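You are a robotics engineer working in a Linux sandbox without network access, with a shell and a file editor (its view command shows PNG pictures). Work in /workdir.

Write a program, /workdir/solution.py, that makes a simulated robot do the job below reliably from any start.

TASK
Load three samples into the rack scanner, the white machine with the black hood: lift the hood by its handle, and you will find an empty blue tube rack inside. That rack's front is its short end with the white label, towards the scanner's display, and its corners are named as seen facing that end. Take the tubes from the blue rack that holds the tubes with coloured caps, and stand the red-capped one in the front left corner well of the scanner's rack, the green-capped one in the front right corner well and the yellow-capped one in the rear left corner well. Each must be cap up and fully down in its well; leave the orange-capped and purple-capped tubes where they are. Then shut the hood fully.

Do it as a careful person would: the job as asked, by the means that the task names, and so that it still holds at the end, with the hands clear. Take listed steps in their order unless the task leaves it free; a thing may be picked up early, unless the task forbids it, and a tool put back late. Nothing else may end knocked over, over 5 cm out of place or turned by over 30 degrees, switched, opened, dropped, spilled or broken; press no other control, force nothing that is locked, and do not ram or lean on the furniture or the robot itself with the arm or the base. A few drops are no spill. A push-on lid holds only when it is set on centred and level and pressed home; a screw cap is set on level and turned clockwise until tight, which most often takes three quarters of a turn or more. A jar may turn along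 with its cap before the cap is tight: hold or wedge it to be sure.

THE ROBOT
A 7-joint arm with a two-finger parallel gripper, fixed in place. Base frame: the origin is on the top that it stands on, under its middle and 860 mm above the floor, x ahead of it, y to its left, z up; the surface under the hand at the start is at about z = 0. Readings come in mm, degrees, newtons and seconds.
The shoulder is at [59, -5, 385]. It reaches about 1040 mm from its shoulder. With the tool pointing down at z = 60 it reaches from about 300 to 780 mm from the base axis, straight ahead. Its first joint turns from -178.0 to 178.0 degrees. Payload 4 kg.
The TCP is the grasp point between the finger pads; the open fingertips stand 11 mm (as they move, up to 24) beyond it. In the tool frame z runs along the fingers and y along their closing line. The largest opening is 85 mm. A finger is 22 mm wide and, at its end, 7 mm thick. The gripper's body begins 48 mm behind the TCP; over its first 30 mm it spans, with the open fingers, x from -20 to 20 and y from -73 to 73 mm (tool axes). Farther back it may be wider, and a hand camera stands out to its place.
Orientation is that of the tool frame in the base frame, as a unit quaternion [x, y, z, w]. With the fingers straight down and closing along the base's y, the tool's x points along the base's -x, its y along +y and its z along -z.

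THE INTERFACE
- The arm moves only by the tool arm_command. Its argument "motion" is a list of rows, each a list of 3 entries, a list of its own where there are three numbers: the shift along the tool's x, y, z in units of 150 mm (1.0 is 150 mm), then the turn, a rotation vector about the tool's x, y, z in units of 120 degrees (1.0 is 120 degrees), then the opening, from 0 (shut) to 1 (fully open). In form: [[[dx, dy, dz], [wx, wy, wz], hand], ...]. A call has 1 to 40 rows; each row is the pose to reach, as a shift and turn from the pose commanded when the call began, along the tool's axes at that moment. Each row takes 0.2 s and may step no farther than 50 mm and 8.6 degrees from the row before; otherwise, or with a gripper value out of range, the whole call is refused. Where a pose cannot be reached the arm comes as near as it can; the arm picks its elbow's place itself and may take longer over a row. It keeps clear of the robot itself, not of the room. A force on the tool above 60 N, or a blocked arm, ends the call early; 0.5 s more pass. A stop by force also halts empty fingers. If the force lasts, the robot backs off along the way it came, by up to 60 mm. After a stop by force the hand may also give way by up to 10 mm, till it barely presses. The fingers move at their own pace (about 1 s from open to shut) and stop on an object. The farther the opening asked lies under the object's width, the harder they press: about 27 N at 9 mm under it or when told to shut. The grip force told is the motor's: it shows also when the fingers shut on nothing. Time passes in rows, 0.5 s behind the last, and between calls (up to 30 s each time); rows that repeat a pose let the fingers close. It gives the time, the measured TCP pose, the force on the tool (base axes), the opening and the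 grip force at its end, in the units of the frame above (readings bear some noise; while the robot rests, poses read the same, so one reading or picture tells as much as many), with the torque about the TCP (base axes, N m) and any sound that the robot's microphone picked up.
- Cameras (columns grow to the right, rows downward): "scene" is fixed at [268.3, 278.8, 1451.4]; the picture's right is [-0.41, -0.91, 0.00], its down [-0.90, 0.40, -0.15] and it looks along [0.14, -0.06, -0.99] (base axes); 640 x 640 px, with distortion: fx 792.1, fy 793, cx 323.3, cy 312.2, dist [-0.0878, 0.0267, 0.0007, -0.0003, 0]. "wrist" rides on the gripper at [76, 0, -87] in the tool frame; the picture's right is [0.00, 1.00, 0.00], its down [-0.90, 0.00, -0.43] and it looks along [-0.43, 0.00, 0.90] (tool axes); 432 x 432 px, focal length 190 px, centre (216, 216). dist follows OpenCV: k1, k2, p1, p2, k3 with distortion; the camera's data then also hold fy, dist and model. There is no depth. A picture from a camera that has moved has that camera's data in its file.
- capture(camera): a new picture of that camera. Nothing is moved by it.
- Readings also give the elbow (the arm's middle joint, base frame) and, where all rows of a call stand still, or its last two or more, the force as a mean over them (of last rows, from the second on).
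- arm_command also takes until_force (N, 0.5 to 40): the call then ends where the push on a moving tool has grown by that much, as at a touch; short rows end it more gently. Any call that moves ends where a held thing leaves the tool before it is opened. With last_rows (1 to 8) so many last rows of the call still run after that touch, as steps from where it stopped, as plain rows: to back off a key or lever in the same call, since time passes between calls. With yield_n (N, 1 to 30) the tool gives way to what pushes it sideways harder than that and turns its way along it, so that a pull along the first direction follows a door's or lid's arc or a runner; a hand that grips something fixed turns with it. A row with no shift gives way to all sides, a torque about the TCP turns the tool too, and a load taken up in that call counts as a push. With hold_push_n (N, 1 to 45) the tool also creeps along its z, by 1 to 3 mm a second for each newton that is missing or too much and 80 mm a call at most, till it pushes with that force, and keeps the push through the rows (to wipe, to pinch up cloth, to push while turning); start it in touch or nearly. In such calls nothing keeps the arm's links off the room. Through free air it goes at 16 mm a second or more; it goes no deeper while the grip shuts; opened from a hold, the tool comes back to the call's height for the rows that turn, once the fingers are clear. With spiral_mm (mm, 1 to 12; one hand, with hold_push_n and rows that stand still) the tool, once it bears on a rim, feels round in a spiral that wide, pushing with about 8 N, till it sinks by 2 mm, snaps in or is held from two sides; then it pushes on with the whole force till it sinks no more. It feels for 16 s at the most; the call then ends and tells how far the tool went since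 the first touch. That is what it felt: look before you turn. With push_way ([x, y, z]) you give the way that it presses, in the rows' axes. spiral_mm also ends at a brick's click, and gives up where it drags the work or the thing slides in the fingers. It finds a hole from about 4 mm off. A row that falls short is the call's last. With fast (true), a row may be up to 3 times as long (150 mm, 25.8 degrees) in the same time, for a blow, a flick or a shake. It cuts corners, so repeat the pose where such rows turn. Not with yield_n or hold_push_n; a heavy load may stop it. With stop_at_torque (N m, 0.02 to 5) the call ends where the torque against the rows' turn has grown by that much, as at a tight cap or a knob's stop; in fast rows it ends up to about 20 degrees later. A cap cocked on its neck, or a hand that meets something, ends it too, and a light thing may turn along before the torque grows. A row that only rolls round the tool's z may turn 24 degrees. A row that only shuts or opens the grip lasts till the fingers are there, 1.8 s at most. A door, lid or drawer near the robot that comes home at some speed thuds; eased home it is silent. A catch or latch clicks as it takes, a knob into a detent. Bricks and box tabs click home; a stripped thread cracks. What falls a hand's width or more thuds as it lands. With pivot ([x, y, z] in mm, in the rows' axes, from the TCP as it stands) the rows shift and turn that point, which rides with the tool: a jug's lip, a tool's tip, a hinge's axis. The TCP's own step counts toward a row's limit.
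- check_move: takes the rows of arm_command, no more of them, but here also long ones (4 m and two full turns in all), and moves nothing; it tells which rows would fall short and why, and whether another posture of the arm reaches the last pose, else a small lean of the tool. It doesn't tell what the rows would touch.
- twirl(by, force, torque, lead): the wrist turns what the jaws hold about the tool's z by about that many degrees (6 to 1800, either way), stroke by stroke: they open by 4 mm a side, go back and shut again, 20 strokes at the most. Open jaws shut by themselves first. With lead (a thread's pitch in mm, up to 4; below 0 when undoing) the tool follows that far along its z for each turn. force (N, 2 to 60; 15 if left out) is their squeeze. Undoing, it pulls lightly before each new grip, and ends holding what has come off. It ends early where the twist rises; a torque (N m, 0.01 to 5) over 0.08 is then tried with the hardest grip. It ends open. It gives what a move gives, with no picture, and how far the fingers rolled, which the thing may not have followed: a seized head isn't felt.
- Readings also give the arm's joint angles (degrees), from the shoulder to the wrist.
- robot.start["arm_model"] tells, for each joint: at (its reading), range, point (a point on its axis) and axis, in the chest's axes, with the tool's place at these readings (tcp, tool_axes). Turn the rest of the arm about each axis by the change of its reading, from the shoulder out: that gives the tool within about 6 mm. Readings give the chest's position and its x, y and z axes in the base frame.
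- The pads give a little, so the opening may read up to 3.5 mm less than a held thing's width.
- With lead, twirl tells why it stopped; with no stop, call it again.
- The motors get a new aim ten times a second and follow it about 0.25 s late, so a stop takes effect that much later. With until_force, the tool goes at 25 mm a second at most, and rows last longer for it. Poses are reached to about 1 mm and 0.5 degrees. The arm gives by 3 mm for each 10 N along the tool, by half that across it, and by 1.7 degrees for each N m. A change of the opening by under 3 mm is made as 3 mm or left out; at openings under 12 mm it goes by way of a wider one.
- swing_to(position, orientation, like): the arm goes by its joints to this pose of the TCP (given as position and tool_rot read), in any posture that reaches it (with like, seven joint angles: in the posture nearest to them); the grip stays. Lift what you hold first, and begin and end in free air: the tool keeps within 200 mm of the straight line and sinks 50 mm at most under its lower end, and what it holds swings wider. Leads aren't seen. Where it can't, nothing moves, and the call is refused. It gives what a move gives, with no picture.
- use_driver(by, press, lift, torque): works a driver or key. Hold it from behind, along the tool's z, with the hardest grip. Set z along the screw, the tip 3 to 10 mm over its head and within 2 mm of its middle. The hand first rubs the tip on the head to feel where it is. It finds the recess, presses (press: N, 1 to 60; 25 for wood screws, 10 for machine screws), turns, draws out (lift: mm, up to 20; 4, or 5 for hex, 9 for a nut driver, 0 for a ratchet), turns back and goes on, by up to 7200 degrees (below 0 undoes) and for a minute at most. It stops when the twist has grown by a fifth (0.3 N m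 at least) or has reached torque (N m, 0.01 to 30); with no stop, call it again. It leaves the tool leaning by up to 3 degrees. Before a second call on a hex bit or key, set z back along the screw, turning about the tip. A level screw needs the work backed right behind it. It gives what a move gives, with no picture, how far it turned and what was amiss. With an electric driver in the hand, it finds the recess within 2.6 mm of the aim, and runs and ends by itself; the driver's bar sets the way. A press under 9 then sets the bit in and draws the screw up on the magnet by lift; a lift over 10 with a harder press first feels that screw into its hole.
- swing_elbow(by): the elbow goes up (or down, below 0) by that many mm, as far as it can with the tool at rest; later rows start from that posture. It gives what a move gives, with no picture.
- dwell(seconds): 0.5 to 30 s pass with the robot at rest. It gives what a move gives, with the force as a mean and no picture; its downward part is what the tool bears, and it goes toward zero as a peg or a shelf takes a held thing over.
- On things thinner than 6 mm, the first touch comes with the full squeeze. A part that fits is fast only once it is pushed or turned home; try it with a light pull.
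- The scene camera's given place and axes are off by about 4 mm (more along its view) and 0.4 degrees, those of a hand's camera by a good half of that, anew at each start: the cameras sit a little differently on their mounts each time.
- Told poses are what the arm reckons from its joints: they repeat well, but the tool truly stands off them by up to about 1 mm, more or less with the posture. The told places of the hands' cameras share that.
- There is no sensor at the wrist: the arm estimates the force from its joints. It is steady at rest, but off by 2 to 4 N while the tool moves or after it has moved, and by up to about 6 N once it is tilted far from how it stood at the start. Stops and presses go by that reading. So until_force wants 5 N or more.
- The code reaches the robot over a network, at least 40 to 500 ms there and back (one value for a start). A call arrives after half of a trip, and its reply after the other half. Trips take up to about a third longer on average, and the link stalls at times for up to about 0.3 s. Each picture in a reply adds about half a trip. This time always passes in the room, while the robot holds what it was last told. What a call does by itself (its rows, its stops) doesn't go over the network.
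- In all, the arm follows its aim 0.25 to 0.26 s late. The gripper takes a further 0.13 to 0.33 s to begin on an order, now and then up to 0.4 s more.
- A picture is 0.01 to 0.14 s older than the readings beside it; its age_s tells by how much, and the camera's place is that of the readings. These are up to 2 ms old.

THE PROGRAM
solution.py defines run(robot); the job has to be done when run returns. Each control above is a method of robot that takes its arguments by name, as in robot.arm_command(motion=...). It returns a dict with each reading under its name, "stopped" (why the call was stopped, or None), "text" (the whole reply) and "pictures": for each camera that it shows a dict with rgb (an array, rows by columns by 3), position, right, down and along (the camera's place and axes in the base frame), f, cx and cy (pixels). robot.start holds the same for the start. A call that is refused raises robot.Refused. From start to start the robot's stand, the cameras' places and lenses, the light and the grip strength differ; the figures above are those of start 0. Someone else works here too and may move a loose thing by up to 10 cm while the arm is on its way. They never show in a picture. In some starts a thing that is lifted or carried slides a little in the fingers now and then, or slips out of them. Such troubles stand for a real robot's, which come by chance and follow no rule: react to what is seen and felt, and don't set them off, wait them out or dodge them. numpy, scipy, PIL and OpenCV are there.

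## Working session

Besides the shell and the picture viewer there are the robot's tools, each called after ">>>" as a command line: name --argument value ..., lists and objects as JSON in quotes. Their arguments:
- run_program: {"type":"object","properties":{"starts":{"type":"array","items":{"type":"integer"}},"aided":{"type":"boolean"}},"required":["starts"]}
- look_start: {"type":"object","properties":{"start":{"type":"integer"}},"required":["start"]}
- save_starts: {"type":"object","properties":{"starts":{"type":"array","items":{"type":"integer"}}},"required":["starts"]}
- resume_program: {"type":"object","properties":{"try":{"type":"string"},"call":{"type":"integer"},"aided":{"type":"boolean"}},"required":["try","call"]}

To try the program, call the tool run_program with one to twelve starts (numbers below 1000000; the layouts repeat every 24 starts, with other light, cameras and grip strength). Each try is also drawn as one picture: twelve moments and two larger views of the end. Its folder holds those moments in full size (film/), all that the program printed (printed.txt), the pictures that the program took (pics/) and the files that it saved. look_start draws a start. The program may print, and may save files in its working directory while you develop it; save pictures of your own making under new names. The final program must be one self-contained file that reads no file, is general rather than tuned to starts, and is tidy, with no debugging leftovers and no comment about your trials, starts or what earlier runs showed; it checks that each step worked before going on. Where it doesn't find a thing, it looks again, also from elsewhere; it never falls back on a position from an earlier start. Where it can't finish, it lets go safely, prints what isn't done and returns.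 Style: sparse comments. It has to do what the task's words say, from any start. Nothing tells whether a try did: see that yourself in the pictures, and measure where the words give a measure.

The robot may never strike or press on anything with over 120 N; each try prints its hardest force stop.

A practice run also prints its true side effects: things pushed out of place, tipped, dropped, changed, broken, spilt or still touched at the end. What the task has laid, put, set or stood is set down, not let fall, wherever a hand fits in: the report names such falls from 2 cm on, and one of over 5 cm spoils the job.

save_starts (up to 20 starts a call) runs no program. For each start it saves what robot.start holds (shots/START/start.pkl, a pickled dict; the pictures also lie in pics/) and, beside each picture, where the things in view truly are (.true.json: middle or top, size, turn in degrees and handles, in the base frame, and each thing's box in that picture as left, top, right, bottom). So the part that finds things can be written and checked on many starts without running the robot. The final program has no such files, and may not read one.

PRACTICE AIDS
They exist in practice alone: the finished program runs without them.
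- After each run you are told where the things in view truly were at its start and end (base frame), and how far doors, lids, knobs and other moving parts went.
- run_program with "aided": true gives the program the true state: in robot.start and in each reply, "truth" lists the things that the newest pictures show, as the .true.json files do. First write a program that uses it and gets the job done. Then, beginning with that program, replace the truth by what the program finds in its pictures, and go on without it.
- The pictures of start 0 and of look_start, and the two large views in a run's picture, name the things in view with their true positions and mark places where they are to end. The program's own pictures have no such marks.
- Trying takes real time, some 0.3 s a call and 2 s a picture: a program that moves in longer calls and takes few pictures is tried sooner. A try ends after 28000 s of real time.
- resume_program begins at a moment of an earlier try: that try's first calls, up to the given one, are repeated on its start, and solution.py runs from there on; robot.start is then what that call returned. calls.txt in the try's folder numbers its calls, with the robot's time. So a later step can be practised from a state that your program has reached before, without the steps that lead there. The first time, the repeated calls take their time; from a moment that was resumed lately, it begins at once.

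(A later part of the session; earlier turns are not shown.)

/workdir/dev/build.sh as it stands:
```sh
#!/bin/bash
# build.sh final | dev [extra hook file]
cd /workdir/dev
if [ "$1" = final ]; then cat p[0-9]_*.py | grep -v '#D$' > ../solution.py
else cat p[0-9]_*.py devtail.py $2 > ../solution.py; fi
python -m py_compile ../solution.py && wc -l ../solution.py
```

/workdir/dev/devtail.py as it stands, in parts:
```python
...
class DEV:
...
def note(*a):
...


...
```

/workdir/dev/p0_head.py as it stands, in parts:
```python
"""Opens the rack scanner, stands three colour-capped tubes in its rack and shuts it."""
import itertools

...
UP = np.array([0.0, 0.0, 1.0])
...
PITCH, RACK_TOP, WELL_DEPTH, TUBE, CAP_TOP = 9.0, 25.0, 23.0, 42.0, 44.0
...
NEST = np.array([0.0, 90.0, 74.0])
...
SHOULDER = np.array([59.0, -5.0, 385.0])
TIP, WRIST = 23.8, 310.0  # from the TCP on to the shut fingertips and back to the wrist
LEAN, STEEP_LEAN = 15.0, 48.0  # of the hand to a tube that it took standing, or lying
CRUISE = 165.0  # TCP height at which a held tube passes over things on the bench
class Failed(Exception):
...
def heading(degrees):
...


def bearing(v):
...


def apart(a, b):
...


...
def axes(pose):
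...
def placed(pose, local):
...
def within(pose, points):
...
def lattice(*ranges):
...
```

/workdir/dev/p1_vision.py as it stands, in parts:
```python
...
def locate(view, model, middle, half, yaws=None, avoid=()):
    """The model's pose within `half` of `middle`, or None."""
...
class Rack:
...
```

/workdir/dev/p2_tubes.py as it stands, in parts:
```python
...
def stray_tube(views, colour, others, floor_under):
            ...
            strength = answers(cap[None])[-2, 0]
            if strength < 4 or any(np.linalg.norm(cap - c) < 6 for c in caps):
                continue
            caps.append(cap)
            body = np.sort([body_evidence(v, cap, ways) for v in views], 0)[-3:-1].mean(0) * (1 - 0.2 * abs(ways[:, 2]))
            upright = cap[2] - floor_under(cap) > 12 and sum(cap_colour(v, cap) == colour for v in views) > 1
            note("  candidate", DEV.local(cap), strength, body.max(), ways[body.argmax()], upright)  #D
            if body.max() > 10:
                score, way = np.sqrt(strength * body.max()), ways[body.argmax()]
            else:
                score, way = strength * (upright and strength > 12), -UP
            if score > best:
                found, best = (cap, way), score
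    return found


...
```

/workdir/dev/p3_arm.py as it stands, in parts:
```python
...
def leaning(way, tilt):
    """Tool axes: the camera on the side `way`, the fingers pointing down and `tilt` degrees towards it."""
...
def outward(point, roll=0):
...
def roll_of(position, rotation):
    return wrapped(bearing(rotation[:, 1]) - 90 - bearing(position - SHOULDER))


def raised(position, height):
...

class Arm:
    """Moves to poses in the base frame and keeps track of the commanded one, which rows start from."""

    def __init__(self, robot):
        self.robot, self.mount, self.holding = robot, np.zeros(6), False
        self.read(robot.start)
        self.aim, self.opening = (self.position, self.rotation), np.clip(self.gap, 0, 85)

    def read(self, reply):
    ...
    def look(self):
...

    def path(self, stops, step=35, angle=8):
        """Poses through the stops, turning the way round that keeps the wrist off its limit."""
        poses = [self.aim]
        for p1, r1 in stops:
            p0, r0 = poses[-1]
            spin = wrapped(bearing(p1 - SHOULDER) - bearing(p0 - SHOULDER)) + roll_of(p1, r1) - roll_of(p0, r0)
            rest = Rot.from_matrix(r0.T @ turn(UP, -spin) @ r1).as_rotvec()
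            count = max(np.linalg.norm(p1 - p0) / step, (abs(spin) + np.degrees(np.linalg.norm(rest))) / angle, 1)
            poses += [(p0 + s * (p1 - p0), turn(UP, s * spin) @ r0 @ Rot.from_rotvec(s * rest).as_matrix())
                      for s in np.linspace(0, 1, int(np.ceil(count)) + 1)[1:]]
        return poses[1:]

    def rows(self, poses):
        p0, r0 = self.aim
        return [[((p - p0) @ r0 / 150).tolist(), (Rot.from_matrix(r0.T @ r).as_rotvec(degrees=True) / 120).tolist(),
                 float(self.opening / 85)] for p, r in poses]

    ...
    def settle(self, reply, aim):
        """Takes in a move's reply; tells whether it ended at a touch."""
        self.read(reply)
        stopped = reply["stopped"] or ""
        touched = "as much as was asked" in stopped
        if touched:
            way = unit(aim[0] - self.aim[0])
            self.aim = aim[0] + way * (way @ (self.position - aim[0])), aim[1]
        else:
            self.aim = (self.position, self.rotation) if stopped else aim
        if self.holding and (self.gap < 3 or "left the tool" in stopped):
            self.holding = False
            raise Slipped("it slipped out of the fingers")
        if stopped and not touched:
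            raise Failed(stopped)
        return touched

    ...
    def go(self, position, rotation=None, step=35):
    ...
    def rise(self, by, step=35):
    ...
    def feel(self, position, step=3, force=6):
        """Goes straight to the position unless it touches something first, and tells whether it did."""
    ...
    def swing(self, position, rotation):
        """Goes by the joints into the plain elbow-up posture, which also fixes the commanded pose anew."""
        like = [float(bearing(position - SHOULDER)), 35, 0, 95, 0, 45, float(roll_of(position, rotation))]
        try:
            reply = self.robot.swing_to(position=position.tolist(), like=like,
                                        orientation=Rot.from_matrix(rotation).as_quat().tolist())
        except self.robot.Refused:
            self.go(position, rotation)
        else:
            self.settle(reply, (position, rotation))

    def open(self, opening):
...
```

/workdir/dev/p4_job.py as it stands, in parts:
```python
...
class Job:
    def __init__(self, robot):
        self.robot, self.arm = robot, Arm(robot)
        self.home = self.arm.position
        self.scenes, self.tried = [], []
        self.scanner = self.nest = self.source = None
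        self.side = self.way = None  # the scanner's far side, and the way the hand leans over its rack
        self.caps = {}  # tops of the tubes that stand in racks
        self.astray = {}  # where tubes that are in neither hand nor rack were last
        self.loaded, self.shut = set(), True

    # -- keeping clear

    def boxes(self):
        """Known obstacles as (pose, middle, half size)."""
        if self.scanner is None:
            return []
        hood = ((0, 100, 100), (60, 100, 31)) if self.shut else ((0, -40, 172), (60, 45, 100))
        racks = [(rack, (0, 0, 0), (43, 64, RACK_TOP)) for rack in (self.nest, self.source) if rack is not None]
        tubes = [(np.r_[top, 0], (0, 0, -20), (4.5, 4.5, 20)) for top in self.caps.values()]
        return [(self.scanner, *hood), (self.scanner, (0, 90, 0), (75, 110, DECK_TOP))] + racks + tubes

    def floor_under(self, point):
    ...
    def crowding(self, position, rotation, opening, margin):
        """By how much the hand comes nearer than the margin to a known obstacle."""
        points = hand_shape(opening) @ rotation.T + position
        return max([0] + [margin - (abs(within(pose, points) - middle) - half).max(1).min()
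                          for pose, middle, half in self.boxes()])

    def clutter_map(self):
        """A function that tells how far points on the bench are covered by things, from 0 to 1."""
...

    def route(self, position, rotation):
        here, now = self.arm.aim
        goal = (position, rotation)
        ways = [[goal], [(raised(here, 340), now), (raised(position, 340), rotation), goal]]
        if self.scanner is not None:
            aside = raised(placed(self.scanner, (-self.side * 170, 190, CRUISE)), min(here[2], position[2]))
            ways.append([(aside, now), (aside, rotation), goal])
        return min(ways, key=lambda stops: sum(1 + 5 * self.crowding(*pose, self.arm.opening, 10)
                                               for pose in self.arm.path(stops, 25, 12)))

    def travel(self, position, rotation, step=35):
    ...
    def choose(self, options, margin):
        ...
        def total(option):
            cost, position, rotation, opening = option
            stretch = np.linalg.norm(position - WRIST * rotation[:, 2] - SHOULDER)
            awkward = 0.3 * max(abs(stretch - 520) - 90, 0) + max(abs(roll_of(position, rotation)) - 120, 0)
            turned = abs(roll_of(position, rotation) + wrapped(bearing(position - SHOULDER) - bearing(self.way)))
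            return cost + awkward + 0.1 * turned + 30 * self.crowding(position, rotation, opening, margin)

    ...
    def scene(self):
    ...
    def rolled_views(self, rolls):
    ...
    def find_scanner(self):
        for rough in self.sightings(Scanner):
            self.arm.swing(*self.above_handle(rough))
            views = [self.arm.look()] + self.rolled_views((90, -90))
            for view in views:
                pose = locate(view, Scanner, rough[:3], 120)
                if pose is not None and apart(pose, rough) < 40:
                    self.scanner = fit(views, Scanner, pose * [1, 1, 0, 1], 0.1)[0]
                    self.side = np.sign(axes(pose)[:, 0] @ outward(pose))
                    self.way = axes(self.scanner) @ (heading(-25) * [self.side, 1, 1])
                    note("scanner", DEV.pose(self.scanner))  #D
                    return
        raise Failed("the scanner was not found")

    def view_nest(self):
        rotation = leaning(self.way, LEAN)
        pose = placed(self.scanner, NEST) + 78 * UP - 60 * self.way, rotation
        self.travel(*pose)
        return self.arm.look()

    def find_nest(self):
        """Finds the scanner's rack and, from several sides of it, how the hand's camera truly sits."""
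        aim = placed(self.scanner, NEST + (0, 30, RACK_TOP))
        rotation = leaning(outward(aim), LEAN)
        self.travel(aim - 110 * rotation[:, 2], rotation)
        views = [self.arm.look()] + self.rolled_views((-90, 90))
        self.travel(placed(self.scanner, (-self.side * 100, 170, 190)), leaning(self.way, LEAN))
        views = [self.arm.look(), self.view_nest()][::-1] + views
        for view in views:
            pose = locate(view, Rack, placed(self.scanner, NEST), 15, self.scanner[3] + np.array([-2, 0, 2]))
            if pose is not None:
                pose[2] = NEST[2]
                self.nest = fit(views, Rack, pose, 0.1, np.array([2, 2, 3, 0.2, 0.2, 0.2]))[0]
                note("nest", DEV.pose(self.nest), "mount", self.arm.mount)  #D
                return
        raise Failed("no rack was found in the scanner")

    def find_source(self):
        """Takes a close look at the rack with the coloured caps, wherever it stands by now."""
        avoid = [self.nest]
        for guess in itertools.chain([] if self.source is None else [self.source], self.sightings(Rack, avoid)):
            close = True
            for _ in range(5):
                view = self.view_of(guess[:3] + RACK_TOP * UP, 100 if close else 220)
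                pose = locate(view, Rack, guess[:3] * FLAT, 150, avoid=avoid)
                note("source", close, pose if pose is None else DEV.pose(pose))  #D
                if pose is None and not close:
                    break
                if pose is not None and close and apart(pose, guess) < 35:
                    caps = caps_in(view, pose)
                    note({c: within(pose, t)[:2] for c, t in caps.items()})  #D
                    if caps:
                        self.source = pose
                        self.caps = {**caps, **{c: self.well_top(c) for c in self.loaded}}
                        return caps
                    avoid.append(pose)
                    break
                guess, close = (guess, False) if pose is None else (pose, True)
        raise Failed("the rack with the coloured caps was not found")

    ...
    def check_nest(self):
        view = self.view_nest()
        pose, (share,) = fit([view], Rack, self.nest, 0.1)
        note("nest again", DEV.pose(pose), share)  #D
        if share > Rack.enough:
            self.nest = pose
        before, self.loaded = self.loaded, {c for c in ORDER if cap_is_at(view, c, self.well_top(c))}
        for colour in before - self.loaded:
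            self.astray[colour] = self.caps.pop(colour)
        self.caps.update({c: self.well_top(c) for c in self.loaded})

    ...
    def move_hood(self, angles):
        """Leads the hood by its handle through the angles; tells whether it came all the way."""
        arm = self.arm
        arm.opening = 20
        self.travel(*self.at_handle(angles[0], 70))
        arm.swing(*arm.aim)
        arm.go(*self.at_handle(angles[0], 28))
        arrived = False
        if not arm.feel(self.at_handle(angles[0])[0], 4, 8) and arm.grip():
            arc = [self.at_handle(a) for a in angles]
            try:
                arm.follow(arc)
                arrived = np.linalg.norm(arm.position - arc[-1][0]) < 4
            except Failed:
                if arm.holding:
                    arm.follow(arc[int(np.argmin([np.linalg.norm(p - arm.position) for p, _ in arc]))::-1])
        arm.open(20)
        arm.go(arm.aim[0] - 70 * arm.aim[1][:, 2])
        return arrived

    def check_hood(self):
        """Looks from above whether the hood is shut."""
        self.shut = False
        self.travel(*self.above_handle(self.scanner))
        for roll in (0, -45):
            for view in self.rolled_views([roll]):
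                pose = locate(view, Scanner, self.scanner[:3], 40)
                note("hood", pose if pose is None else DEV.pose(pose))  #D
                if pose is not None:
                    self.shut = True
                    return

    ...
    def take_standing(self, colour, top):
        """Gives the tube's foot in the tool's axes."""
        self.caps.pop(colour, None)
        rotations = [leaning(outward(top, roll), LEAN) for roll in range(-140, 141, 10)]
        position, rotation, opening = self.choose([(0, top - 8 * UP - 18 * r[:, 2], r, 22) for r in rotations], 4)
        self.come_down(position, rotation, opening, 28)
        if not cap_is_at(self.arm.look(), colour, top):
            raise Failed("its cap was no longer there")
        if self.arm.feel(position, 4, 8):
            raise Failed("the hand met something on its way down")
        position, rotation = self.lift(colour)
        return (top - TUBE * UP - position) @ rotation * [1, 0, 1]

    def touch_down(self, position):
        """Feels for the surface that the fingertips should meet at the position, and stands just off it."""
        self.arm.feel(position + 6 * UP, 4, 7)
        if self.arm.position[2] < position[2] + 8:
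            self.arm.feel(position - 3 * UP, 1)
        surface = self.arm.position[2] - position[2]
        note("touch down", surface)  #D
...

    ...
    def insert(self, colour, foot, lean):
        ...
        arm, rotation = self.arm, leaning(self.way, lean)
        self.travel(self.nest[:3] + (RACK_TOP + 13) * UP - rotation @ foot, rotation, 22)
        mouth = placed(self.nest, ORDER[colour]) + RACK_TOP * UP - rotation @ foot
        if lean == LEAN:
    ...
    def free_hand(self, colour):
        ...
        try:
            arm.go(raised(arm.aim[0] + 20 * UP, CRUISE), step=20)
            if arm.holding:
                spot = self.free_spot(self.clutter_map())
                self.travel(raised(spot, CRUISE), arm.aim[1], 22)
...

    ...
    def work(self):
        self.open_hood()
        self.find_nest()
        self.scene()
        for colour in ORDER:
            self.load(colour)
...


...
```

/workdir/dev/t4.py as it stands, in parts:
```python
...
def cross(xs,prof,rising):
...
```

```bash
cd /workdir/dev
python - <<'E'
s=open('p3_arm.py').read()
s=s.replace("bearing(rotation[:, 1]) - 90 -","bearing(rotation[:, 1]) + 90 -")
s=s.replace('''class Arm:''','''class Joints:
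    def __init__(self, start):
        model, chest, origin = start["arm_model"], np.array(start["chest axes"]), start["chest position"]
        self.at, self.range = np.array(model["at"]), np.array(model["range"])
        self.points, self.axes = model["point"] @ chest + origin, model["axis"] @ chest
        self.tcp, self.tool = model["tcp"] @ chest + origin, (model["tool_axes"] @ chest).T

    def forward(self, angles):
        rot, shift, points, ways = np.eye(3), np.zeros(3), [], []
        turns = Rot.from_rotvec(self.axes * np.radians(angles - self.at)[:, None]).as_matrix()
        for point, axis, own in zip(self.points, self.axes, turns):
            points.append(rot @ point + shift)
            ways.append(rot @ axis)
            rot, shift = rot @ own, shift + rot @ (point - own @ point)
        return rot @ self.tcp + shift, rot @ self.tool, np.array(points), np.array(ways)

    def solve(self, position, rotation):
        """The joint angles with the elbow straight up, or None."""
        angles = np.array([bearing(position - WRIST * rotation[:, 2] - SHOULDER), 40, 0, 80, 0, 60, roll_of(position, rotation)])
        free = [0, 1, 3, 4, 5, 6]
        for _ in range(30):
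            tcp, tool, points, ways = self.forward(angles)
            error = np.r_[(position - tcp) / 300, Rot.from_matrix(rotation @ tool.T).as_rotvec()]
            if np.linalg.norm(error) < 1e-3:
                return angles
            jacobian = np.vstack([np.cross(ways, tcp - points).T / 300, ways.T])[:, free]
            step = np.degrees(np.linalg.solve(jacobian.T @ jacobian + 1e-3 * np.eye(6), jacobian.T @ error))
            angles[free] += step * min(1, 20 / abs(step).max())
            angles[3] = max(angles[3], 1)
        return None

    def strain(self, position, rotation):
        """By how many degrees the joints come nearer than 20 to their limits."""
        angles = self.solve(position, rotation)
        if angles is None:
            return 200
        return np.maximum(20 - np.minimum(angles - self.range[:, 0], self.range[:, 1] - angles), 0).sum()


class Arm:''')
s=s.replace('''        self.robot, self.mount, self.holding = robot, np.zeros(6), False
''','''        self.robot, self.joints = robot, Joints(robot.start)
        self.mount, self.holding = np.zeros(6), False
''')
s=s.replace('''reply["stopped"] or ""''','''reply["stopped"] or next((key for key in reply if key.startswith("out of reach")), "")''')
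s=s.replace('''        like = [float(bearing(position - SHOULDER)), 35, 0, 95, 0, 45, float(roll_of(position, rotation))]
        try:
            reply = self.robot.swing_to(position=position.tolist(), like=like,
                                        orientation=Rot.from_matrix(rotation).as_quat().tolist())
        except self.robot.Refused:
            self.go(position, rotation)
        else:
            self.settle(reply, (position, rotation))
''','''        like = self.joints.solve(position, rotation)
        if like is not None:
            with contextlib.suppress(self.robot.Refused):
                reply = self.robot.swing_to(position=position.tolist(), like=like.tolist(),
                                            orientation=Rot.from_matrix(rotation).as_quat().tolist())
                self.settle(reply, (position, rotation))
                return
        self.go(position, rotation)
''')
s=s.replace('''        if like is not None:
            with''','''        if like is not None and self.joints.slack(like).min() > 1:
            with''')
s=s.replace('''    def strain(self, position, rotation):
        """By how many degrees the joints come nearer than 20 to their limits."""
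        angles = self.solve(position, rotation)
        if angles is None:
            return 200
        return np.maximum(20 - np.minimum(angles - self.range[:, 0], self.range[:, 1] - angles), 0).sum()
''','''    def slack(self, angles):
        return np.minimum(angles - self.range[:, 0], self.range[:, 1] - angles)

    def strain(self, position, rotation):
        """A cost that grows as the joints near their limits."""
        angles = self.solve(position, rotation)
        return 400 if angles is None else (np.maximum(25 - self.slack(angles), 0) ** 2).sum() / 10
''')
open('p3_arm.py','w').write(s)
s=open('p0_head.py').read().replace("import itertools","import contextlib\nimport itertools")
open('p0_head.py','w').write(s)

s=open('p4_job.py').read()
s=s.replace('''            stretch = np.linalg.norm(position - WRIST * rotation[:, 2] - SHOULDER)
            awkward = 0.3 * max(abs(stretch - 520) - 90, 0) + max(abs(roll_of(position, rotation)) - 120, 0)
''','''            strain = self.arm.joints.strain(position, rotation)
''').replace("cost + awkward + 0.1 * turned","cost + strain + 0.2 * turned")
s=s.replace('''    def view_nest(self):
        rotation = leaning(self.way, LEAN)
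        pose = placed(self.scanner, NEST) + 78 * UP - 60 * self.way, rotation
        self.travel(*pose)
        return self.arm.look()
''','''    def view_nest(self):
        self.travel(placed(self.scanner, NEST) + 78 * UP - 60 * self.way, leaning(self.way, LEAN))
        return self.arm.look()

    def sees_nest(self, view):
        """Takes the pose of the scanner's rack from the view, and the scanner's if it has been moved."""
        expected, yaw = placed(self.scanner, NEST), self.scanner[3]
        for half, turns in ((12, [-2, 0, 2]), (130, range(-45, 46, 3))):
            pose = locate(view, Rack, expected, half, yaw + np.array(turns))
            if pose is not None:
                self.nest = fit([view], Rack, np.r_[pose[:2], NEST[2], pose[3]], 0.1)[0]
                note("sees nest", DEV.pose(pose), DEV.pose(self.nest))  #D
                if apart(self.nest, expected) > 6 or abs(self.nest[3] - yaw) > 2:
                    self.scanner = np.r_[placed(self.nest, -NEST), self.nest[3]]
                return True
        return False
''')
s=s.replace('''        aim = placed(self.scanner, NEST + (0, 30, RACK_TOP))
        rotation = leaning(outward(aim), LEAN)
        self.travel(aim - 110 * rotation[:, 2], rotation)
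        views = [self.arm.look()] + self.rolled_views((-90, 90))
        self.travel(placed(self.scanner, (-self.side * 100, 170, 190)), leaning(self.way, LEAN))
        views = [self.arm.look(), self.view_nest()][::-1] + views
        for view in views:
            pose = locate(view, Rack, placed(self.scanner, NEST), 15, self.scanner[3] + np.array([-2, 0, 2]))
            if pose is not None:
                pose[2] = NEST[2]
                self.nest = fit(views, Rack, pose, 0.1, np.array([2, 2, 3, 0.2, 0.2, 0.2]))[0]
                note("nest", DEV.pose(self.nest), "mount", self.arm.mount)  #D
                return
        raise Failed("no rack was found in the scanner")
''','''        aim = placed(self.scanner, NEST + (0, 30, RACK_TOP))
        rotation = leaning(outward(aim), LEAN)
        self.travel(aim - 110 * rotation[:, 2], rotation)
        views = [self.arm.look()] + self.rolled_views((-90 * self.side, 90 * self.side))
        self.travel(placed(self.scanner, (-self.side * 100, 170, 190)), leaning(self.way, LEAN))
        views += [self.arm.look(), self.view_nest()]
        if not any(self.sees_nest(view) for view in views[::-1]):
            raise Failed("no rack was found in the scanner")
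        self.nest = fit(views, Rack, self.nest, 0.1, np.array([2, 2, 3, 0.2, 0.2, 0.2]))[0]
        note("nest", DEV.pose(self.nest), "mount", self.arm.mount)  #D
''')
s=s.replace('''                    self.side = np.sign(axes(pose)[:, 0] @ outward(pose))
                    self.way = axes(self.scanner) @ (heading(-25) * [self.side, 1, 1])
''','')
s=s.replace('''        self.side = self.way = None  # the scanner's far side, and the way the hand leans over its rack
''','')
s=s.replace('''    # -- keeping clear
''','''    @property
    def side(self):
        """The sign of the scanner's x on its side away from the robot."""
        return np.sign(axes(self.scanner)[:, 0] @ outward(self.scanner))

    @property
    def way(self):
        """The way the hand leans over the scanner's rack, which keeps its body off the hood."""
        return axes(self.scanner) @ (heading(-25) * [self.side, 1, 1])

    # -- keeping clear
''')
s=s.replace('''        pose, (share,) = fit([view], Rack, self.nest, 0.1)
        note("nest again", DEV.pose(pose), share)  #D
        if share > Rack.enough:
            self.nest = pose
''','''        self.sees_nest(view)
''')
s=s.replace('''        self.travel(self.nest[:3] + (RACK_TOP + 13) * UP - rotation @ foot, rotation, 22)
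''','''        self.travel(raised(placed(self.nest, (-self.side * 120, 0, 0)), CRUISE), leaning(self.way, LEAN), 22)
        self.sees_nest(arm.look())
        self.travel(self.nest[:3] + (RACK_TOP + 13) * UP - rotation @ foot, rotation, 22)
''')
s=s.replace("locate(view, Scanner, self.scanner[:3], 40)","locate(view, Scanner, self.scanner[:3], 130)")
open('p4_job.py','w').write(s)
E
./build.sh dev; tail -n 25 t6.out
```

```text
1167 ../solution.py
1 | [1. 3.] 0 | [-427.  -88.] 0 | -- | [-430.  -92.] -0 | 21
2 | [-1. -5.] -0 | [-432.  -93.] -0 | [-24.  -8.] -0 | -- | 20
3 | [13. -3.] -0 | [-418.  -89.] -0 | -- | -- | 21
4 | [-3.  2.] 0 | [-426.  -87.] 0 | [-13.   2.] -0 | -- | 21
5 | [  5. -15.] 0 | [-423. -103.] -0 | -- | -- | 24
6 | [ 4. -2.] 0 | [-421.  -87.] 0 | -- | -- | 22
7 | [-2.  2.] -0 | [-431.  -87.] -0 | -- | -- | 23
8 | [2. 1.] 0 | [-427.  -90.] 0 | -- | -- | 21
9 | [-8.  5.] 0 | [-428.  -87.] 0 | [-13.  -2.] 0 | [-430.  -90.] -0 | 22
10 | [-8.  7.] 0 | [-442.  -85.] 0 | -- | -- | 21
11 | [ 1. 10.] -0 | [-425.  -79.] -0 | [-20.   1.] -0 | -- | 22
12 | [-4. -3.] -0 | [-429.  -91.] -0 | -- | -- | 21
13 | [ 5. -1.] 0 | [-424.  -91.] 0 | -- | -- | 20
14 | [-5. 13.] 0 | [-435.  -79.] 0 | -- | -- | 22
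15 | [-8.  3.] 0 | -- | -- | -- | 20
16 | [-8.  3.] 0 | [-430.  -89.] 0 | -- | -- | 21
17 | [-3.  1.] -0 | [-432.  -88.] -0 | -- | [-431.  -90.] -0 | 20
18 | [-8. -9.] -0 | [-437.  -97.] -1 | -- | -- | 23
19 | [-5.  2.] -0 | [-434.  -87.] -0 | -- | -- | 22
20 | [-8.  6.] -0 | [-435.  -81.] -0 | -- | -- | 20
21 | [ -0. -10.] -0 | [-427.  -98.] -0 | -- | [-434.  -88.] -0 | 20
22 | [ 2. -4.] -0 | [-423.  -92.] -0 | -- | [-430.  -87.] 0 | 20
23 | [-8. -2.] 0 | [-432.  -94.] 0 | -- | -- | 19
100 | [ 6. -1.] 0 | [-423.  -90.] -0 | -- | -- | 19
101 | [-8.  3.] 0 | [-430.  -91.] 0 | -- | -- | 19
```

>>> run_program --starts '[3,4]' --aided true

```text
start 3: the program ran to its end; ended at 356 s after 206 calls; force stops 0; side effects: none; picture: runs/012_start3/film.png
truly, at the start (base frame, mm): scanner hood middle [581.0, 338.0, 113.0], turned to -0.0 degrees (shut 0.0, open 100.0); red capped tube middle [390.0, -35.0, 21.0], turned -135.0 degrees; yellow capped tube middle [365.0, -60.0, 21.0], turned -135.0 degrees; green capped tube middle [346.0, -79.0, 21.0], turned -135.0 degrees; tube reader middle [417.0, 205.0, 31.0], turned -135.0 degrees
truly, at the end (base frame, mm): scanner hood middle [581.0, 338.0, 113.0], turned to -0.0 degrees (shut 0.0, open 100.0); rack scanner middle [580.0, 340.0, 43.0], turned -135.0 degrees; tube reader middle [417.0, 205.0, 31.0], turned -135.0 degrees; rack scanner cord middle [717.0, 174.0, 9.0]; tube reader cord middle [562.0, 73.0, 7.0]; rack scanner plug middle [784.0, 108.0, 72.0], turned -135.0 degrees; window sponge middle [488.0, -7.0, 16.0]
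truly, parts that move: scanner hood turns from 0 (shut) to 100 (open) degrees: -0 at the start, -0 to 100 on the way, -0 at the end; scan key slides from 0 (shut) to 2 (open) mm: -0 at the start, -0 to -0 on the way, -0 at the end; clear key slides from 0 (shut) to 2 (open) mm: -0 at the start, -0 to -0 on the way, -0 at the end
red tube: it slipped out of the fingers

start 4: the program ran to its end; ended at 187 s after 99 calls; force stops 0; side effects: vial yellow is still touched; vial yellow/cap is still touched; picture: runs/012_start4/film.png
truly, at the start (base frame, mm): scanner hood middle [122.0, 750.0, 113.0], turned to -0.0 degrees (shut 0.0, open 100.0); empty rack well h1 top [71.0, 718.0, 76.0], turned -90.0 degrees; tube cap middle [251.0, 351.0, 42.0], turned -90.0 degrees; tube cap middle [251.0, 315.0, 42.0], turned -90.0 degrees; tube cap middle [251.0, 288.0, 42.0], turned -90.0 degrees; tube reader middle [100.0, 540.0, 31.0], turned -90.0 degrees
truly, at the end (base frame, mm): scanner hood middle [258.0, 750.0, 162.0], turned to 100.0 degrees (shut 0.0, open 100.0); red capped tube middle [70.0, 782.0, 95.0], turned -147.0 degrees; empty rack well a1 top [71.0, 782.0, 76.0], turned -90.0 degrees; yellow capped tube middle [119.0, 745.0, 146.0], turned -163.0 degrees; empty rack well a12 top [169.0, 781.0, 76.0], turned -90.0 degrees; empty rack well h1 top [70.0, 719.0, 76.0], turned -90.0 degrees; tube cap middle [119.0, 745.0, 167.0], turned -163.0 degrees; tube cap middle [70.0, 782.0, 116.0], turned -147.0 degrees; empty tube rack middle [120.0, 750.0, 87.0], turned -90.0 degrees; rack scanner middle [120.0, 750.0, 43.0], turned -90.0 degrees; tube reader middle [100.0, 540.0, 31.0], turned -90.0 degrees; rack scanner cord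 middle [334.0, 730.0, 9.0]; tube reader cord middle [296.0, 549.0, 7.0]; rack scanner plug middle [428.0, 730.0, 72.0], turned -90.0 degrees; tube reader plug middle [428.0, 540.0, 72.0], turned -90.0 degrees; window sponge middle [300.0, 440.0, 16.0]
truly, parts that move: scanner hood turns from 0 (shut) to 100 (open) degrees: -0 at the start, -0 to 100 on the way, 100 at the end; scan key slides from 0 (shut) to 2 (open) mm: -0 at the start, -0 to -0 on the way, -0 at the end; clear key slides from 0 (shut) to 2 (open) mm: -0 at the start, -0 to -0 on the way, -0 at the end
yellow tube: out of reach, approached as far as the arm can
Stopped: out of reach, approached as far as the arm can
Not done: the yellow-capped tube is not in its well.
Not done: the hood is not shut.
```

```bash
cd /workdir; grep -v "    \.\(arm\|swi\)" runs/012_start3/out.txt | cut -c1-200; grep -B3 -A2 "left the" runs/012_start3/out.txt | cut -c1-220; echo; grep -v "    \." runs/012_start4/out.txt | cut -c1-200;  tail -n 14 runs/012_start4/out.txt | cut -c1-200
```

```text
   0.0     .pic 0 scene
   0.0 sighting Scanner False (array([12.7, -2.7,  4.3]), -0.2)
  12.9     .pic 1 wrist
  17.2     .pic 2 wrist
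  24.8     .pic 3 wrist
  24.8 scanner (array([ 1.1, -1.9,  0. ]), 0.3)
  51.7     .pic 4 wrist
  56.0     .pic 5 wrist
  63.6     .pic 6 wrist
  67.4     .pic 7 wrist
  69.3     .pic 8 wrist
  69.3 sees nest (array([ 0.9, 88.5, 74.6]), 0.0) (array([ 0.9, 88.5, 74.1]), 0.0)
  69.3 nest (array([-0.2, 89.7, 74.1]), -0.1) mount [-0.5  1.8  0.9  0.2 -0.1  0.1]
  69.3     .pic 9 scene
  69.3 sighting Rack False (array([-418.3,  -88.6,   -7.5]), -0.4)
  69.3 chose [-498.2 -113.9  110. ] roll 88.49 cost 70.11 crowd 0 20
  84.9     .pic 10 wrist
  84.9 source True (array([-429.9,  -90.4,    0.1]), -0.1)
  84.9 {'purple': array([-31.5,   4.5]), 'green': array([-31.5,  49.5]), 'yellow': array([-4.5, 49.5]), 'red': array([31.5, 49.5]), 'orange': array([31.5,  4.5])}
  84.9 chose [-400.6  -44.9   53.5] roll 110.75 cost 60.56 crowd 1.26 22
  89.7     .pic 11 wrist
  89.7 cap check red red [-0.2  0.5 -1. ]
  99.2 TROUBLE it slipped out of the fingers [-271.8   17.4  164.9]
 102.0 chose [-344.   -54.6  148.7] roll 90.05 cost 73.93 crowd 0 20
 106.6     .pic 12 wrist
 108.7     .pic 13 wrist
 110.9     .pic 14 wrist
 113.0     .pic 15 wrist
 113.0   candidate [-322.3   61.7    8.5] 36.5 19.96 [-0.1 -1.   0. ] False
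 113.0 chose [-374.9  -17.9  110. ] roll 104.18 cost 78.1 crowd 0 20
 117.5     .pic 16 wrist
 119.4     .pic 17 wrist
 121.6     .pic 18 wrist
 123.8     .pic 19 wrist
 123.8   candidate [-322.2   62.7    6.5] 77.42 56.15 [-0.1 -1.   0. ] False
 123.8 stray (array([-322.2,   62.7,    6.5]), array([-0.1, -1. ,  0. ])) ('true', array([-338.7,   48.8,    4. ]), -7.0, 89)
 123.8     .pic 20 scene
 123.8 chose [-337.    50.8   30.1] roll 69.77 cost 24.5 crowd 0 22
 136.1 touch down -2.31
 156.6 chose [-241.2  349.3  148.7] roll -55.54 cost 64.05 crowd 0 21.7
 165.9     .pic 21 wrist
 167.8     .pic 22 wrist
 169.9     .pic 23 wrist
 172.1     .pic 24 wrist
 172.1   candidate [-139.3  294.5    7. ] 68.1 63.12 [-0.6 -0.8  0. ] False
 172.1   candidate [-173.8  289.9   12. ] 4.49 26.63 [0.6 0.8 0. ] False
 172.1   candidate [-167.3  289.1    2. ] 4.32 24.77 [0.6 0.8 0. ] False
 172.1 chose [-220.4  339.1  110. ] roll -53.04 cost 62.9 crowd 0 21.7
 176.6     .pic 25 wrist
 178.5     .pic 26 wrist
 180.6     .pic 27 wrist
 182.7     .pic 28 wrist
 182.7   candidate [-140.3  295.1    8.5] 82.66 58.4 [-0.6 -0.8  0. ] False
 182.7 stray (array([-140.3,  295.1,    8.5]), array([-0.6, -0.8,  0. ])) ('true', array([-160.5,  290.6,    4. ]), -35.0, 89)
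 182.7     .pic 29 scene
 196.9 touch down 0.05
 206.3     .pic 30 wrist
 206.3 sees nest (array([-0.1, 89.7, 74. ]), -0.1) (array([-0.1, 89.7, 74. ]), -0.1)
 209.0 insert red foot [-16.1   0.   43.5] ('true', array([-113.8,   87. ,  134. ]), -70.0, 33)
 213.0   poke [0. 0.] [ 0.8 -0.9] sunk -0.69 of 15.91
 218.0   poke [0. 0.] [-0.6  0.2] sunk 16.01 of 15.91
 222.8     .pic 31 wrist
 222.8 sees nest (array([-0. , 89.7, 73.9]), -0.1) (array([-0. , 89.7, 74. ]), -0.1)
 222.8 cap check red red [-0.2 -0.2 -1. ]
 222.8 cap check green None [ 3.6  3.8 -1. ]
 222.8 cap check yellow None 0
 222.8 chose [-510.5 -113.2  110. ] roll 88.67 cost 70.42 crowd 0 20
 233.3     .pic 32 wrist
 233.3 source True (array([-430.1,  -90.2,   -0.1]), -0.1)
 233.3 {'purple': array([-31.5,   4.5]), 'green': array([-31.5,  49.5]), 'yellow': array([-4.5, 49.5]), 'orange': array([31.5,  4.5])}
 233.3 chose [-456.9  -41.4   53.3] roll -130.68 cost 99.69 crowd 1.26 22
 242.6     .pic 33 wrist
 242.6 cap check green green [ 0.2  0.1 -1. ]
 255.2     .pic 34 wrist
 255.2 sees nest (array([ 0.3, 90. , 73.8]), -0.1) (array([ 0.2, 89.9, 74. ]), -0.1)
 257.9     .pic 35 wrist
 257.9 foot edge 2.3 33.71
 257.9 insert green foot [-8.9 -0.  51.2] ('true', array([ -0.7,  89.8, 131. ]), 29.0, 0)
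 264.2   poke [0. 0.] [ 0.1 -0.3] sunk 23.26 of 24.95
 268.4     .pic 36 wrist
 268.4 sees nest (array([ 0.2, 90.7, 74. ]), -0.6) (array([ 0.2, 90.7, 74. ]), -0.6)
 268.4 cap check red red [-0.2 -0.1 -1. ]
 268.4 cap check green green [-0.2  0.3 -1. ]
 268.4 cap check yellow None 0
 268.4     .check would fall short: row 4, 5 (row 4: joint 6, 7 at its end (1 is at the shoulder); short by 71.0 mm and 5.0 degrees; another posture of the arm reaches the last pose)
 268.4     .check would fall short: row 3, 4, 5 (row 3: joint 6, 7 at its end (1 is at the shoulder); short by 7.0 mm and 1.0 degrees; another posture of the arm reaches the last pose)
 268.4     .check would fall short: row 3, 4, 5 (row 3: joint 7 at its end (1 is at the shoulder); short by 60.0 mm and 8.0 degrees; another posture of the arm reaches the last pose)
 268.4     .check would fall short: row 3, 4, 5 (row 3: joint 7 at its end (1 is at the shoulder); short by 100.0 mm and 17.0 degrees; another posture of the arm reaches the last pose)
 268.4     .check would fall short: row 5 (row 5: joint 6, 7 at its end (1 is at the shoulder); short by 46.0 mm and 0.0 degrees; another posture of the arm reaches the last pose)
 268.4 chose [-358.1  -47.3  110. ] roll -103.31 cost 84.89 crowd 0 20
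 285.1     .pic 37 wrist
 285.1 source True (array([-429.8,  -89.9,    0.2]), -0.2)
 285.1 {'purple': array([-31.5,   4.5]), 'yellow': array([-4.5, 49.5]), 'orange': array([31.5,  4.5])}
 285.1 chose [-436.1  -44.6   53.6] roll 120.74 cost 73.75 crowd 1.26 22
 294.7     .pic 38 wrist
 294.7 cap check yellow yellow [ 0.2 -0.4 -1. ]
 306.4     .pic 39 wrist
 306.4 sees nest (array([ 0.3, 90.4, 74.1]), -0.6) (array([ 0.3, 90.4, 74. ]), -0.6)
 309.0     .pic 40 wrist
 309.0 foot edge 1.6 40.68
 309.0 insert yellow foot [-9.2 -0.  51. ] ('true', array([ -0.7,  91.2, 131. ]), 159.0, 1)
 315.4   poke [0. 0.] [ 0.2 -0.4] sunk 22.88 of 24.83
 320.1     .pic 41 wrist
 320.1 sees nest (array([-0.1, 89.3, 74.3]), -0.2) (array([-0.1, 89.3, 74. ]), -0.2)
 320.1 cap check red red [-0.2 -0.  -1. ]
 320.1 cap check green green [-0.1  0.2 -1. ]
 320.1 cap check yellow yellow [-0.1  0.2 -1. ]
 356.0     .pic 42 wrist
 356.0 hood (array([-0.9, -0.2,  1.6]), -0.1)
  93.9     .arm 43 1 [-400.5  -44.7   53.1] F [0.4, 1.0, 1.9] g 8.4 [-26, 50, -11, 121, -14, 18, 138]  
  95.5     .arm 44 4 [-400.8  -45.    81.3] F [1.8, 1.5, -1.5] g 8.4 [-26, 45, -11, 121, -14, 22, 136]  
  97.1     .arm 45 4 [-400.5  -45.   165.5] F [1.4, 1.5, -0.4] g 8.4 [-24, 32, -8, 120, -14, 37, 134]  
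  99.2     .arm 46 17 [-271.8   17.4  164.9] F [1.4, 1.8, -0.3] g 0.0 [1, 30, -4, 124, -32, 21, 92] stopped in row 7: the held thing left the tool; the commanded pose is now the measured one thud
  99.2 TROUBLE it slipped out of the fingers [-271.8   17.4  164.9]
 100.7     .arm 47 1 [-271.9   17.3  164.9] F [2.0, 1.1, 0.1] g 19.9 [1, 30, -4, 124, -32, 21, 92]  

   0.0 sighting Scanner False (array([-3.5,  2.4,  1.1]), 0.2)
  22.5 scanner (array([-0.8, -1. , -0. ]), -0.2)
  66.4 sees nest (array([ 1.2, 89.3, 72.6]), 0.0) (array([ 1.1, 89.4, 73.9]), 0.0)
  66.4 nest (array([ 0.2, 89.8, 73.9]), -0.1) mount [ 1.1  1.1 -1.3 -0.1 -0.4 -0. ]
  66.4 sighting Rack False (array([-425.7,  -87.1,   -6.7]), 0.2)
  66.4 chose [-502.2 -121.4  110. ] roll 71.27 cost 72.6 crowd 0 20
  82.1 source True (array([-430.3,  -90.4,   -0.7]), -0.1)
  82.1 {'purple': array([-31.5,   4.5]), 'green': array([-31.5,  49.5]), 'yellow': array([-4.5, 49.5]), 'orange': array([31.5,  4.5]), 'red': array([31.5, 49.5])}
  82.1 chose [-402.7  -43.4   52.7] roll 60.57 cost 49.85 crowd 1.26 22
  86.1 cap check red red [-0.3  1.  -1. ]
  96.8 sees nest (array([-0. , 89.6, 74.1]), -0.2) (array([-0. , 89.6, 74. ]), -0.2)
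  99.4 foot edge 2.9 24.39
  99.4 insert red foot [-9.2  0.  51. ] ('true', array([ -0.,  90., 132.]), -147.0, 0)
 105.6   poke [0. 0.] [-0.2  0. ] sunk 23.33 of 24.79
 110.0 sees nest (array([-0.6, 88.7, 74. ]), -0.1) (array([-0.6, 88.7, 74. ]), -0.1)
 110.0 cap check red red [-0.1  0.1 -1. ]
 110.0 cap check green None [-2.9 -2.6 -1. ]
 110.0 cap check yellow None 0
 110.0 chose [-496.  -142.5  110. ] roll 86.94 cost 72.71 crowd 0 20
 117.0 source True (array([-430.2,  -90.8,   -0.5]), -0.2)
 117.0 {'green': array([-31.5,  49.5]), 'purple': array([-31.5,   4.5]), 'yellow': array([-4.5, 49.5]), 'orange': array([31.5,  4.5])}
 117.0 chose [-457.8  -38.4   52.9] roll -110.71 cost 63.02 crowd 1.26 22
 125.5 cap check green green [-0.9 -1.  -1. ]
 136.9 sees nest (array([-0.7, 88.6, 74.1]), -0.2) (array([-0.7, 88.7, 74. ]), -0.2)
 139.5 foot edge 3.1 17.06
 139.5 insert green foot [-8.6  0.  51. ] ('true', array([ -1.,  88., 132.]), 27.0, 0)
 145.8   poke [0. 0.] [ 0.1 -0.1] sunk 23.33 of 24.67
 149.7 sees nest (array([-0.1, 90. , 74. ]), -0.5) (array([-0.1, 90. , 74. ]), -0.5)
 149.7 cap check red red [-0.  0. -1.]
 149.7 cap check green green [ 0.3 -0.1 -1. ]
 149.7 cap check yellow None 0
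 149.7 chose [-399.2  -12.9  110. ] roll -86.93 cost 77.29 crowd 0 20
 164.8 source True (array([-430.4,  -90.2,   -0.1]), -0.1)
 164.8 {'purple': array([-31.5,   4.5]), 'yellow': array([-4.5, 49.5]), 'orange': array([31.5,  4.5])}
 164.8 chose [-437.9  -44.2   53.3] roll 80.71 cost 53.49 crowd 1.26 22
 172.4 cap check yellow yellow [-0.3  0.3 -1. ]
 183.3 sees nest (array([-0.4, 90.2, 73.8]), -0.6) (array([-0.5, 90.2, 74. ]), -0.6)
 185.8 TROUBLE out of reach, approached as far as the arm can [ -9.   92.7 163.5]
 171.1     .arm 89 23 [-437.9  -44.2  110.3] F [0.8, 1.3, -0.1] g 22.9 [70, 44, 35, 124, 113, -42, -23]  
 172.4     .arm 90 3 [-438.3  -44.1   81.3] F [0.3, 1.0, 1.4] g 22.9 [69, 48, 33, 124, 107, -41, -18]  
 172.4     .pic 21 wrist
 172.4 cap check yellow yellow [-0.3  0.3 -1. ]
 174.8     .arm 92 8 [-438.   -44.6   53.5] F [-0.2, 0.6, 1.7] g 22.9 [67, 52, 30, 123, 102, -39, -13]  
 176.2     .arm 93 1 [-438.   -44.5   53.6] F [-0.2, 0.6, 1.8] g 8.1 [67, 52, 30, 123, 102, -39, -13]  
 177.6     .arm 94 4 [-438.2  -44.1   81.1] F [0.9, 1.2, -1.4] g 8.1 [68, 48, 32, 124, 108, -41, -18]  
 179.0     .arm 95 4 [-437.7  -44.7  165.8] F [0.2, 1.2, -1.4] g 8.1 [75, 37, 42, 122, 124, -48, -34]  
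 183.3     .arm 96 18 [-120.3   91.2  164.6] F [0.8, -0.6, -1.2] g 8.1 [117, 61, 60, 82, 120, -54, -162]  
 183.3     .pic 22 wrist
 183.3 sees nest (array([-0.4, 90.2, 73.8]), -0.6) (array([-0.5, 90.2, 74. ]), -0.6)
 185.8     .arm 98 8 [ -9.   92.7 163.5] F [0.5, -0.2, -0.7] g 8.1 [110, 82, 92, 49, 93, -82, -175]  
 185.8 TROUBLE out of reach, approached as far as the arm can [ -9.   92.7 163.5]
 186.7     .arm 99 3 [ -8.9  94.  177.7] F [0.8, -0.2, -1.0] g 8.1 [110, 83, 96, 49, 90, -84, -176]  
```

```bash
cd /workdir/dev; python - <<'E'
s=open('p3_arm.py').read()
a=s.index('    def path(self'); b=s.index('    def rows(self')
s=s[:a]+'''    def turning(self, start, end):
        """Tool axes for each share of the way; a long turn goes as the joints would, so the wrist cannot flip."""
        by = Rot.from_matrix(start[1].T @ end[1]).as_rotvec()
        if np.linalg.norm(by) > 0.7 or abs(roll_of(*end) - roll_of(*start)) > 40:
            first, last = self.joints.solve(*start), self.joints.solve(*end)
            if first is not None and last is not None:
                return lambda s: self.joints.forward(first + s * (last - first))[1] if s < 1 else end[1]
        return lambda s: start[1] @ Rot.from_rotvec(s * by).as_matrix()

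    def path(self, stops, step=35, angle=8):
        poses = [self.aim]
        for stop in stops:
            here, turned = poses[-1][0], self.turning(poses[-1], stop)
            samples = Rot.from_matrix([turned(s) for s in np.linspace(0, 1, 21)])
            pace = 20 * np.degrees((samples[:-1].inv() * samples[1:]).magnitude().max())
            count = int(max(np.linalg.norm(stop[0] - here) / step, pace / angle)) + 1
            poses += [(here + s * (stop[0] - here), turned(s)) for s in np.linspace(0, 1, count + 1)[1:]]
        return poses[1:]

'''+s[b:]
s=s.replace('''        """A cost that grows as the joints near their limits."""
        angles = self.solve(position, rotation)
        return 400 if angles is None else (np.maximum(25 - self.slack(angles), 0) ** 2).sum() / 10
''','''        """A cost that grows as the joints near their limits and as the wrist straightens."""
        angles = self.solve(position, rotation)
        return 400 if angles is None else (np.maximum(25 - np.r_[self.slack(angles), angles[5]], 0) ** 2).sum() / 10
''')
open('p3_arm.py','w').write(s)

s=open('p4_job.py').read()
s=s.replace('''        return [(self.scanner, *hood), (self.scanner, (0, 90, 0), (75, 110, DECK_TOP))] + racks + tubes
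''','''        return [(self.scanner, *hood), (self.scanner, (0, 90, 0), (75, 110, DECK_TOP))] + racks + tubes + self.wall
''')
s=s.replace("self.scenes, self.tried = [], []","self.scenes, self.wall, self.tried = [], [], []")
s=s.replace('''        return max([0] + [margin - (abs(within(pose, points) - middle) - half).max(1).min()
                          for pose, middle, half in self.boxes()])
''','''        return sum(max(margin - (abs(within(pose, points) - middle) - half).max(1).min(), 0)
                   for pose, middle, half in self.boxes())
''')
s=s.replace('''    def route(self''','''    def mind_wall(self, rack):
        """Takes all that is behind the last bare bench near the rack for an obstacle."""
        near = within(self.scanner, rack[:3]) + lattice(range(-200, 201, 20), range(-400, -80, 10), [0])
        bare = near[self.clutter_map()(placed(self.scanner, near)) < 0.5]
        back = bare[:, 1].min(initial=near[-1, 1]) - 15
        note("wall", back)  #D
        self.wall = [(self.scanner, (0, back - 500, 500), (2000, 500, 500))]

    def route(self''')
s=s.replace('''            close = True
''','''            if not self.wall:
                self.mind_wall(guess)
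            close = True
''')
s=s.replace("        self.find_nest()\n        self.scene()\n","        self.find_nest()\n")
s=s.replace("18 * r[:, 2], r, 22)","18 * r[:, 2], r, 16)")
s=s.replace('''                arm.open(20)
                arm.rise(40)''','''                arm.open(16)
                arm.rise(40)''')
s=s.replace("self.arm.feel(position - 3 * UP, 1)","self.arm.feel(position - 6 * UP, 1)")
s=s.replace('''        try:
            arm.go(raised(arm.aim[0] + 20 * UP, CRUISE), step=20)
            if arm.holding:''','''        try:
            arm.go(raised(arm.aim[0] + 20 * UP, CRUISE), step=20)
            if arm.holding:''')
open('p4_job.py','w').write(s)
s=open('p2_tubes.py').read()
s=s.replace("score, way = np.sqrt(strength * body.max()), ways[body.argmax()]","score, tube = np.sqrt(strength * body.max()), (cap - 3.5 * UP, ways[body.argmax()])")
s=s.replace("score, way = strength * (upright and strength > 12), -UP","score, tube = strength * (upright and strength > 12), (cap, -UP)")
s=s.replace("found, best = (cap, way), score","found, best = tube, score")
open('p2_tubes.py','w').write(s)
E
./build.sh dev; tail -n 18 t6.out; sed -n '/196.9 touch/,/222.8/p' ../runs/012_start3/out.txt | cut -c1-170
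```

```text
1183 ../solution.py
102 | [-2.  3.] -0 | [-427.  -84.] -0 | -- | -- | 20
103 | [-2. -6.] -0 | [-430.  -93.] -0 | -- | -- | 21
104 | [ 4. -2.] 0 | [-426.  -93.] 0 | -- | -- | 19
105 | [3. 1.] -0 | [-427.  -86.] -0 | -- | -- | 21
106 | [4. 2.] -1 | [-424.  -88.] -0 | -- | -- | 20
107 | [-8. -2.] 0 | [-432.  -93.] 0 | -- | -- | 21
108 | [-4.  2.] -0 | [-432.  -87.] -0 | -- | -- | 20
109 | [-3. -6.] 0 | [-434.  -96.] -0 | -- | -- | 20
110 | [ 3. -7.] 0 | [-427.  -98.] 0 | -- | -- | 19
111 | [-3. -1.] 0 | [-433.  -93.] 0 | -- | -- | 21
112 | [-0. -7.] 0 | [-429.  -98.] 0 | -- | -- | 19
113 | [-7. -2.] -0 | [-433.  -87.] -0 | -- | -- | 20
114 | [-11.  -0.] -1 | [-434.  -87.] -0 | -- | -- | 24
115 | [-9.  0.] -0 | [-434.  -88.] -0 | -- | -- | 21
116 | [-2. -3.] -0 | [-433.  -91.] -0 | -- | -- | 19
117 | [ 0. -8.] -0 | [-428.  -96.] -0 | -- | -- | 20
118 | [-1.  3.] 0 | [-430.  -87.] 0 | -- | -- | 22
119 | [4. 6.] -0 | [-427.  -82.] 0 | -- | -- | 21
 196.9 touch down 0.05
 198.2     .arm 126 3 [-139.3  295.1   26.2] F [0.3, -0.7, 0.5] g 24.5 [47, 86, -26, 39, 23, 101, -10]  
 199.6     .arm 127 1 [-139.4  295.2   26.2] F [0.3, -0.6, 0.6] g 8.0 [47, 86, -26, 39, 23, 101, -10]  
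 201.1     .arm 128 4 [-139.2  295.    55.1] F [1.0, 1.5, 1.2] g 8.0 [47, 83, -26, 41, 22, 102, -11]  
 202.8     .arm 129 5 [-139.4  295.1  164.9] F [1.0, -1.1, 0.9] g 7.7 [46, 73, -27, 44, 20, 109, -12]  
 206.3     .arm 130 14 [-120.1   90.   165.1] F [0.6, 1.2, -1.4] g 7.7 [23, 37, -13, 109, 31, 22, -40]  
 206.3     .pic 30 wrist
 206.3 sees nest (array([-0.1, 89.7, 74. ]), -0.1) (array([-0.1, 89.7, 74. ]), -0.1)
 209.0     .arm 132 7 [-19.2  98.8 153. ] F [0.3, 1.4, -0.2] g 7.7 [71, 56, 44, 121, 16, -33, -54]  
 209.0 insert red foot [-16.1   0.   43.5] ('true', array([-113.8,   87. ,  134. ]), -70.0, 33)
 210.7     .arm 133 5 [ 12.2 148.5 149.7] F [0.8, 1.1, -1.4] g 7.7 [77, 57, 43, 115, 10, -24, -54]  
 213.0     .arm 134 14 [ 12.9 148.7 140.7] F [0.0, 1.6, 0.4] g 7.7 [77, 59, 43, 115, 9, -25, -54] stopped in row 8: TOUCH 
 213.0   poke [0. 0.] [ 0.8 -0.9] sunk -0.69 of 15.91
 213.9     .arm 135 1 [ 11.7 148.5 143.2] F [0.7, 1.9, -0.9] g 7.7 [77, 58, 43, 115, 9, -25, -54]  
 215.1     .arm 136 3 [ 11.8 148.4 143.2] F [0.7, 1.9, -0.9] g 7.7 [77, 58, 43, 115, 9, -25, -54]  
 218.0     .arm 137 11 [ 11.2 148.3 124. ] F [1.3, 1.8, 1.6] g 7.7 [77, 61, 42, 114, 8, -27, -54]  
 218.0   poke [0. 0.] [-0.6  0.2] sunk 16.01 of 15.91
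 219.2     .arm 138 1 [ 11.2 148.3 124. ] F [1.3, 1.7, 1.6] g 20.3 [77, 61, 42, 114, 8, -27, -54]  
 220.7     .arm 139 4 [ 12.1 148.6 163.9] F [0.4, 2.7, -1.6] g 20.3 [77, 55, 42, 115, 10, -23, -53]  
 222.8     .arm 140 7 [-53.5 113.1 152.3] F [0.7, 2.2, 0.8] g 20.3 [31, 43, -9, 97, 24, 27, -37]  
```

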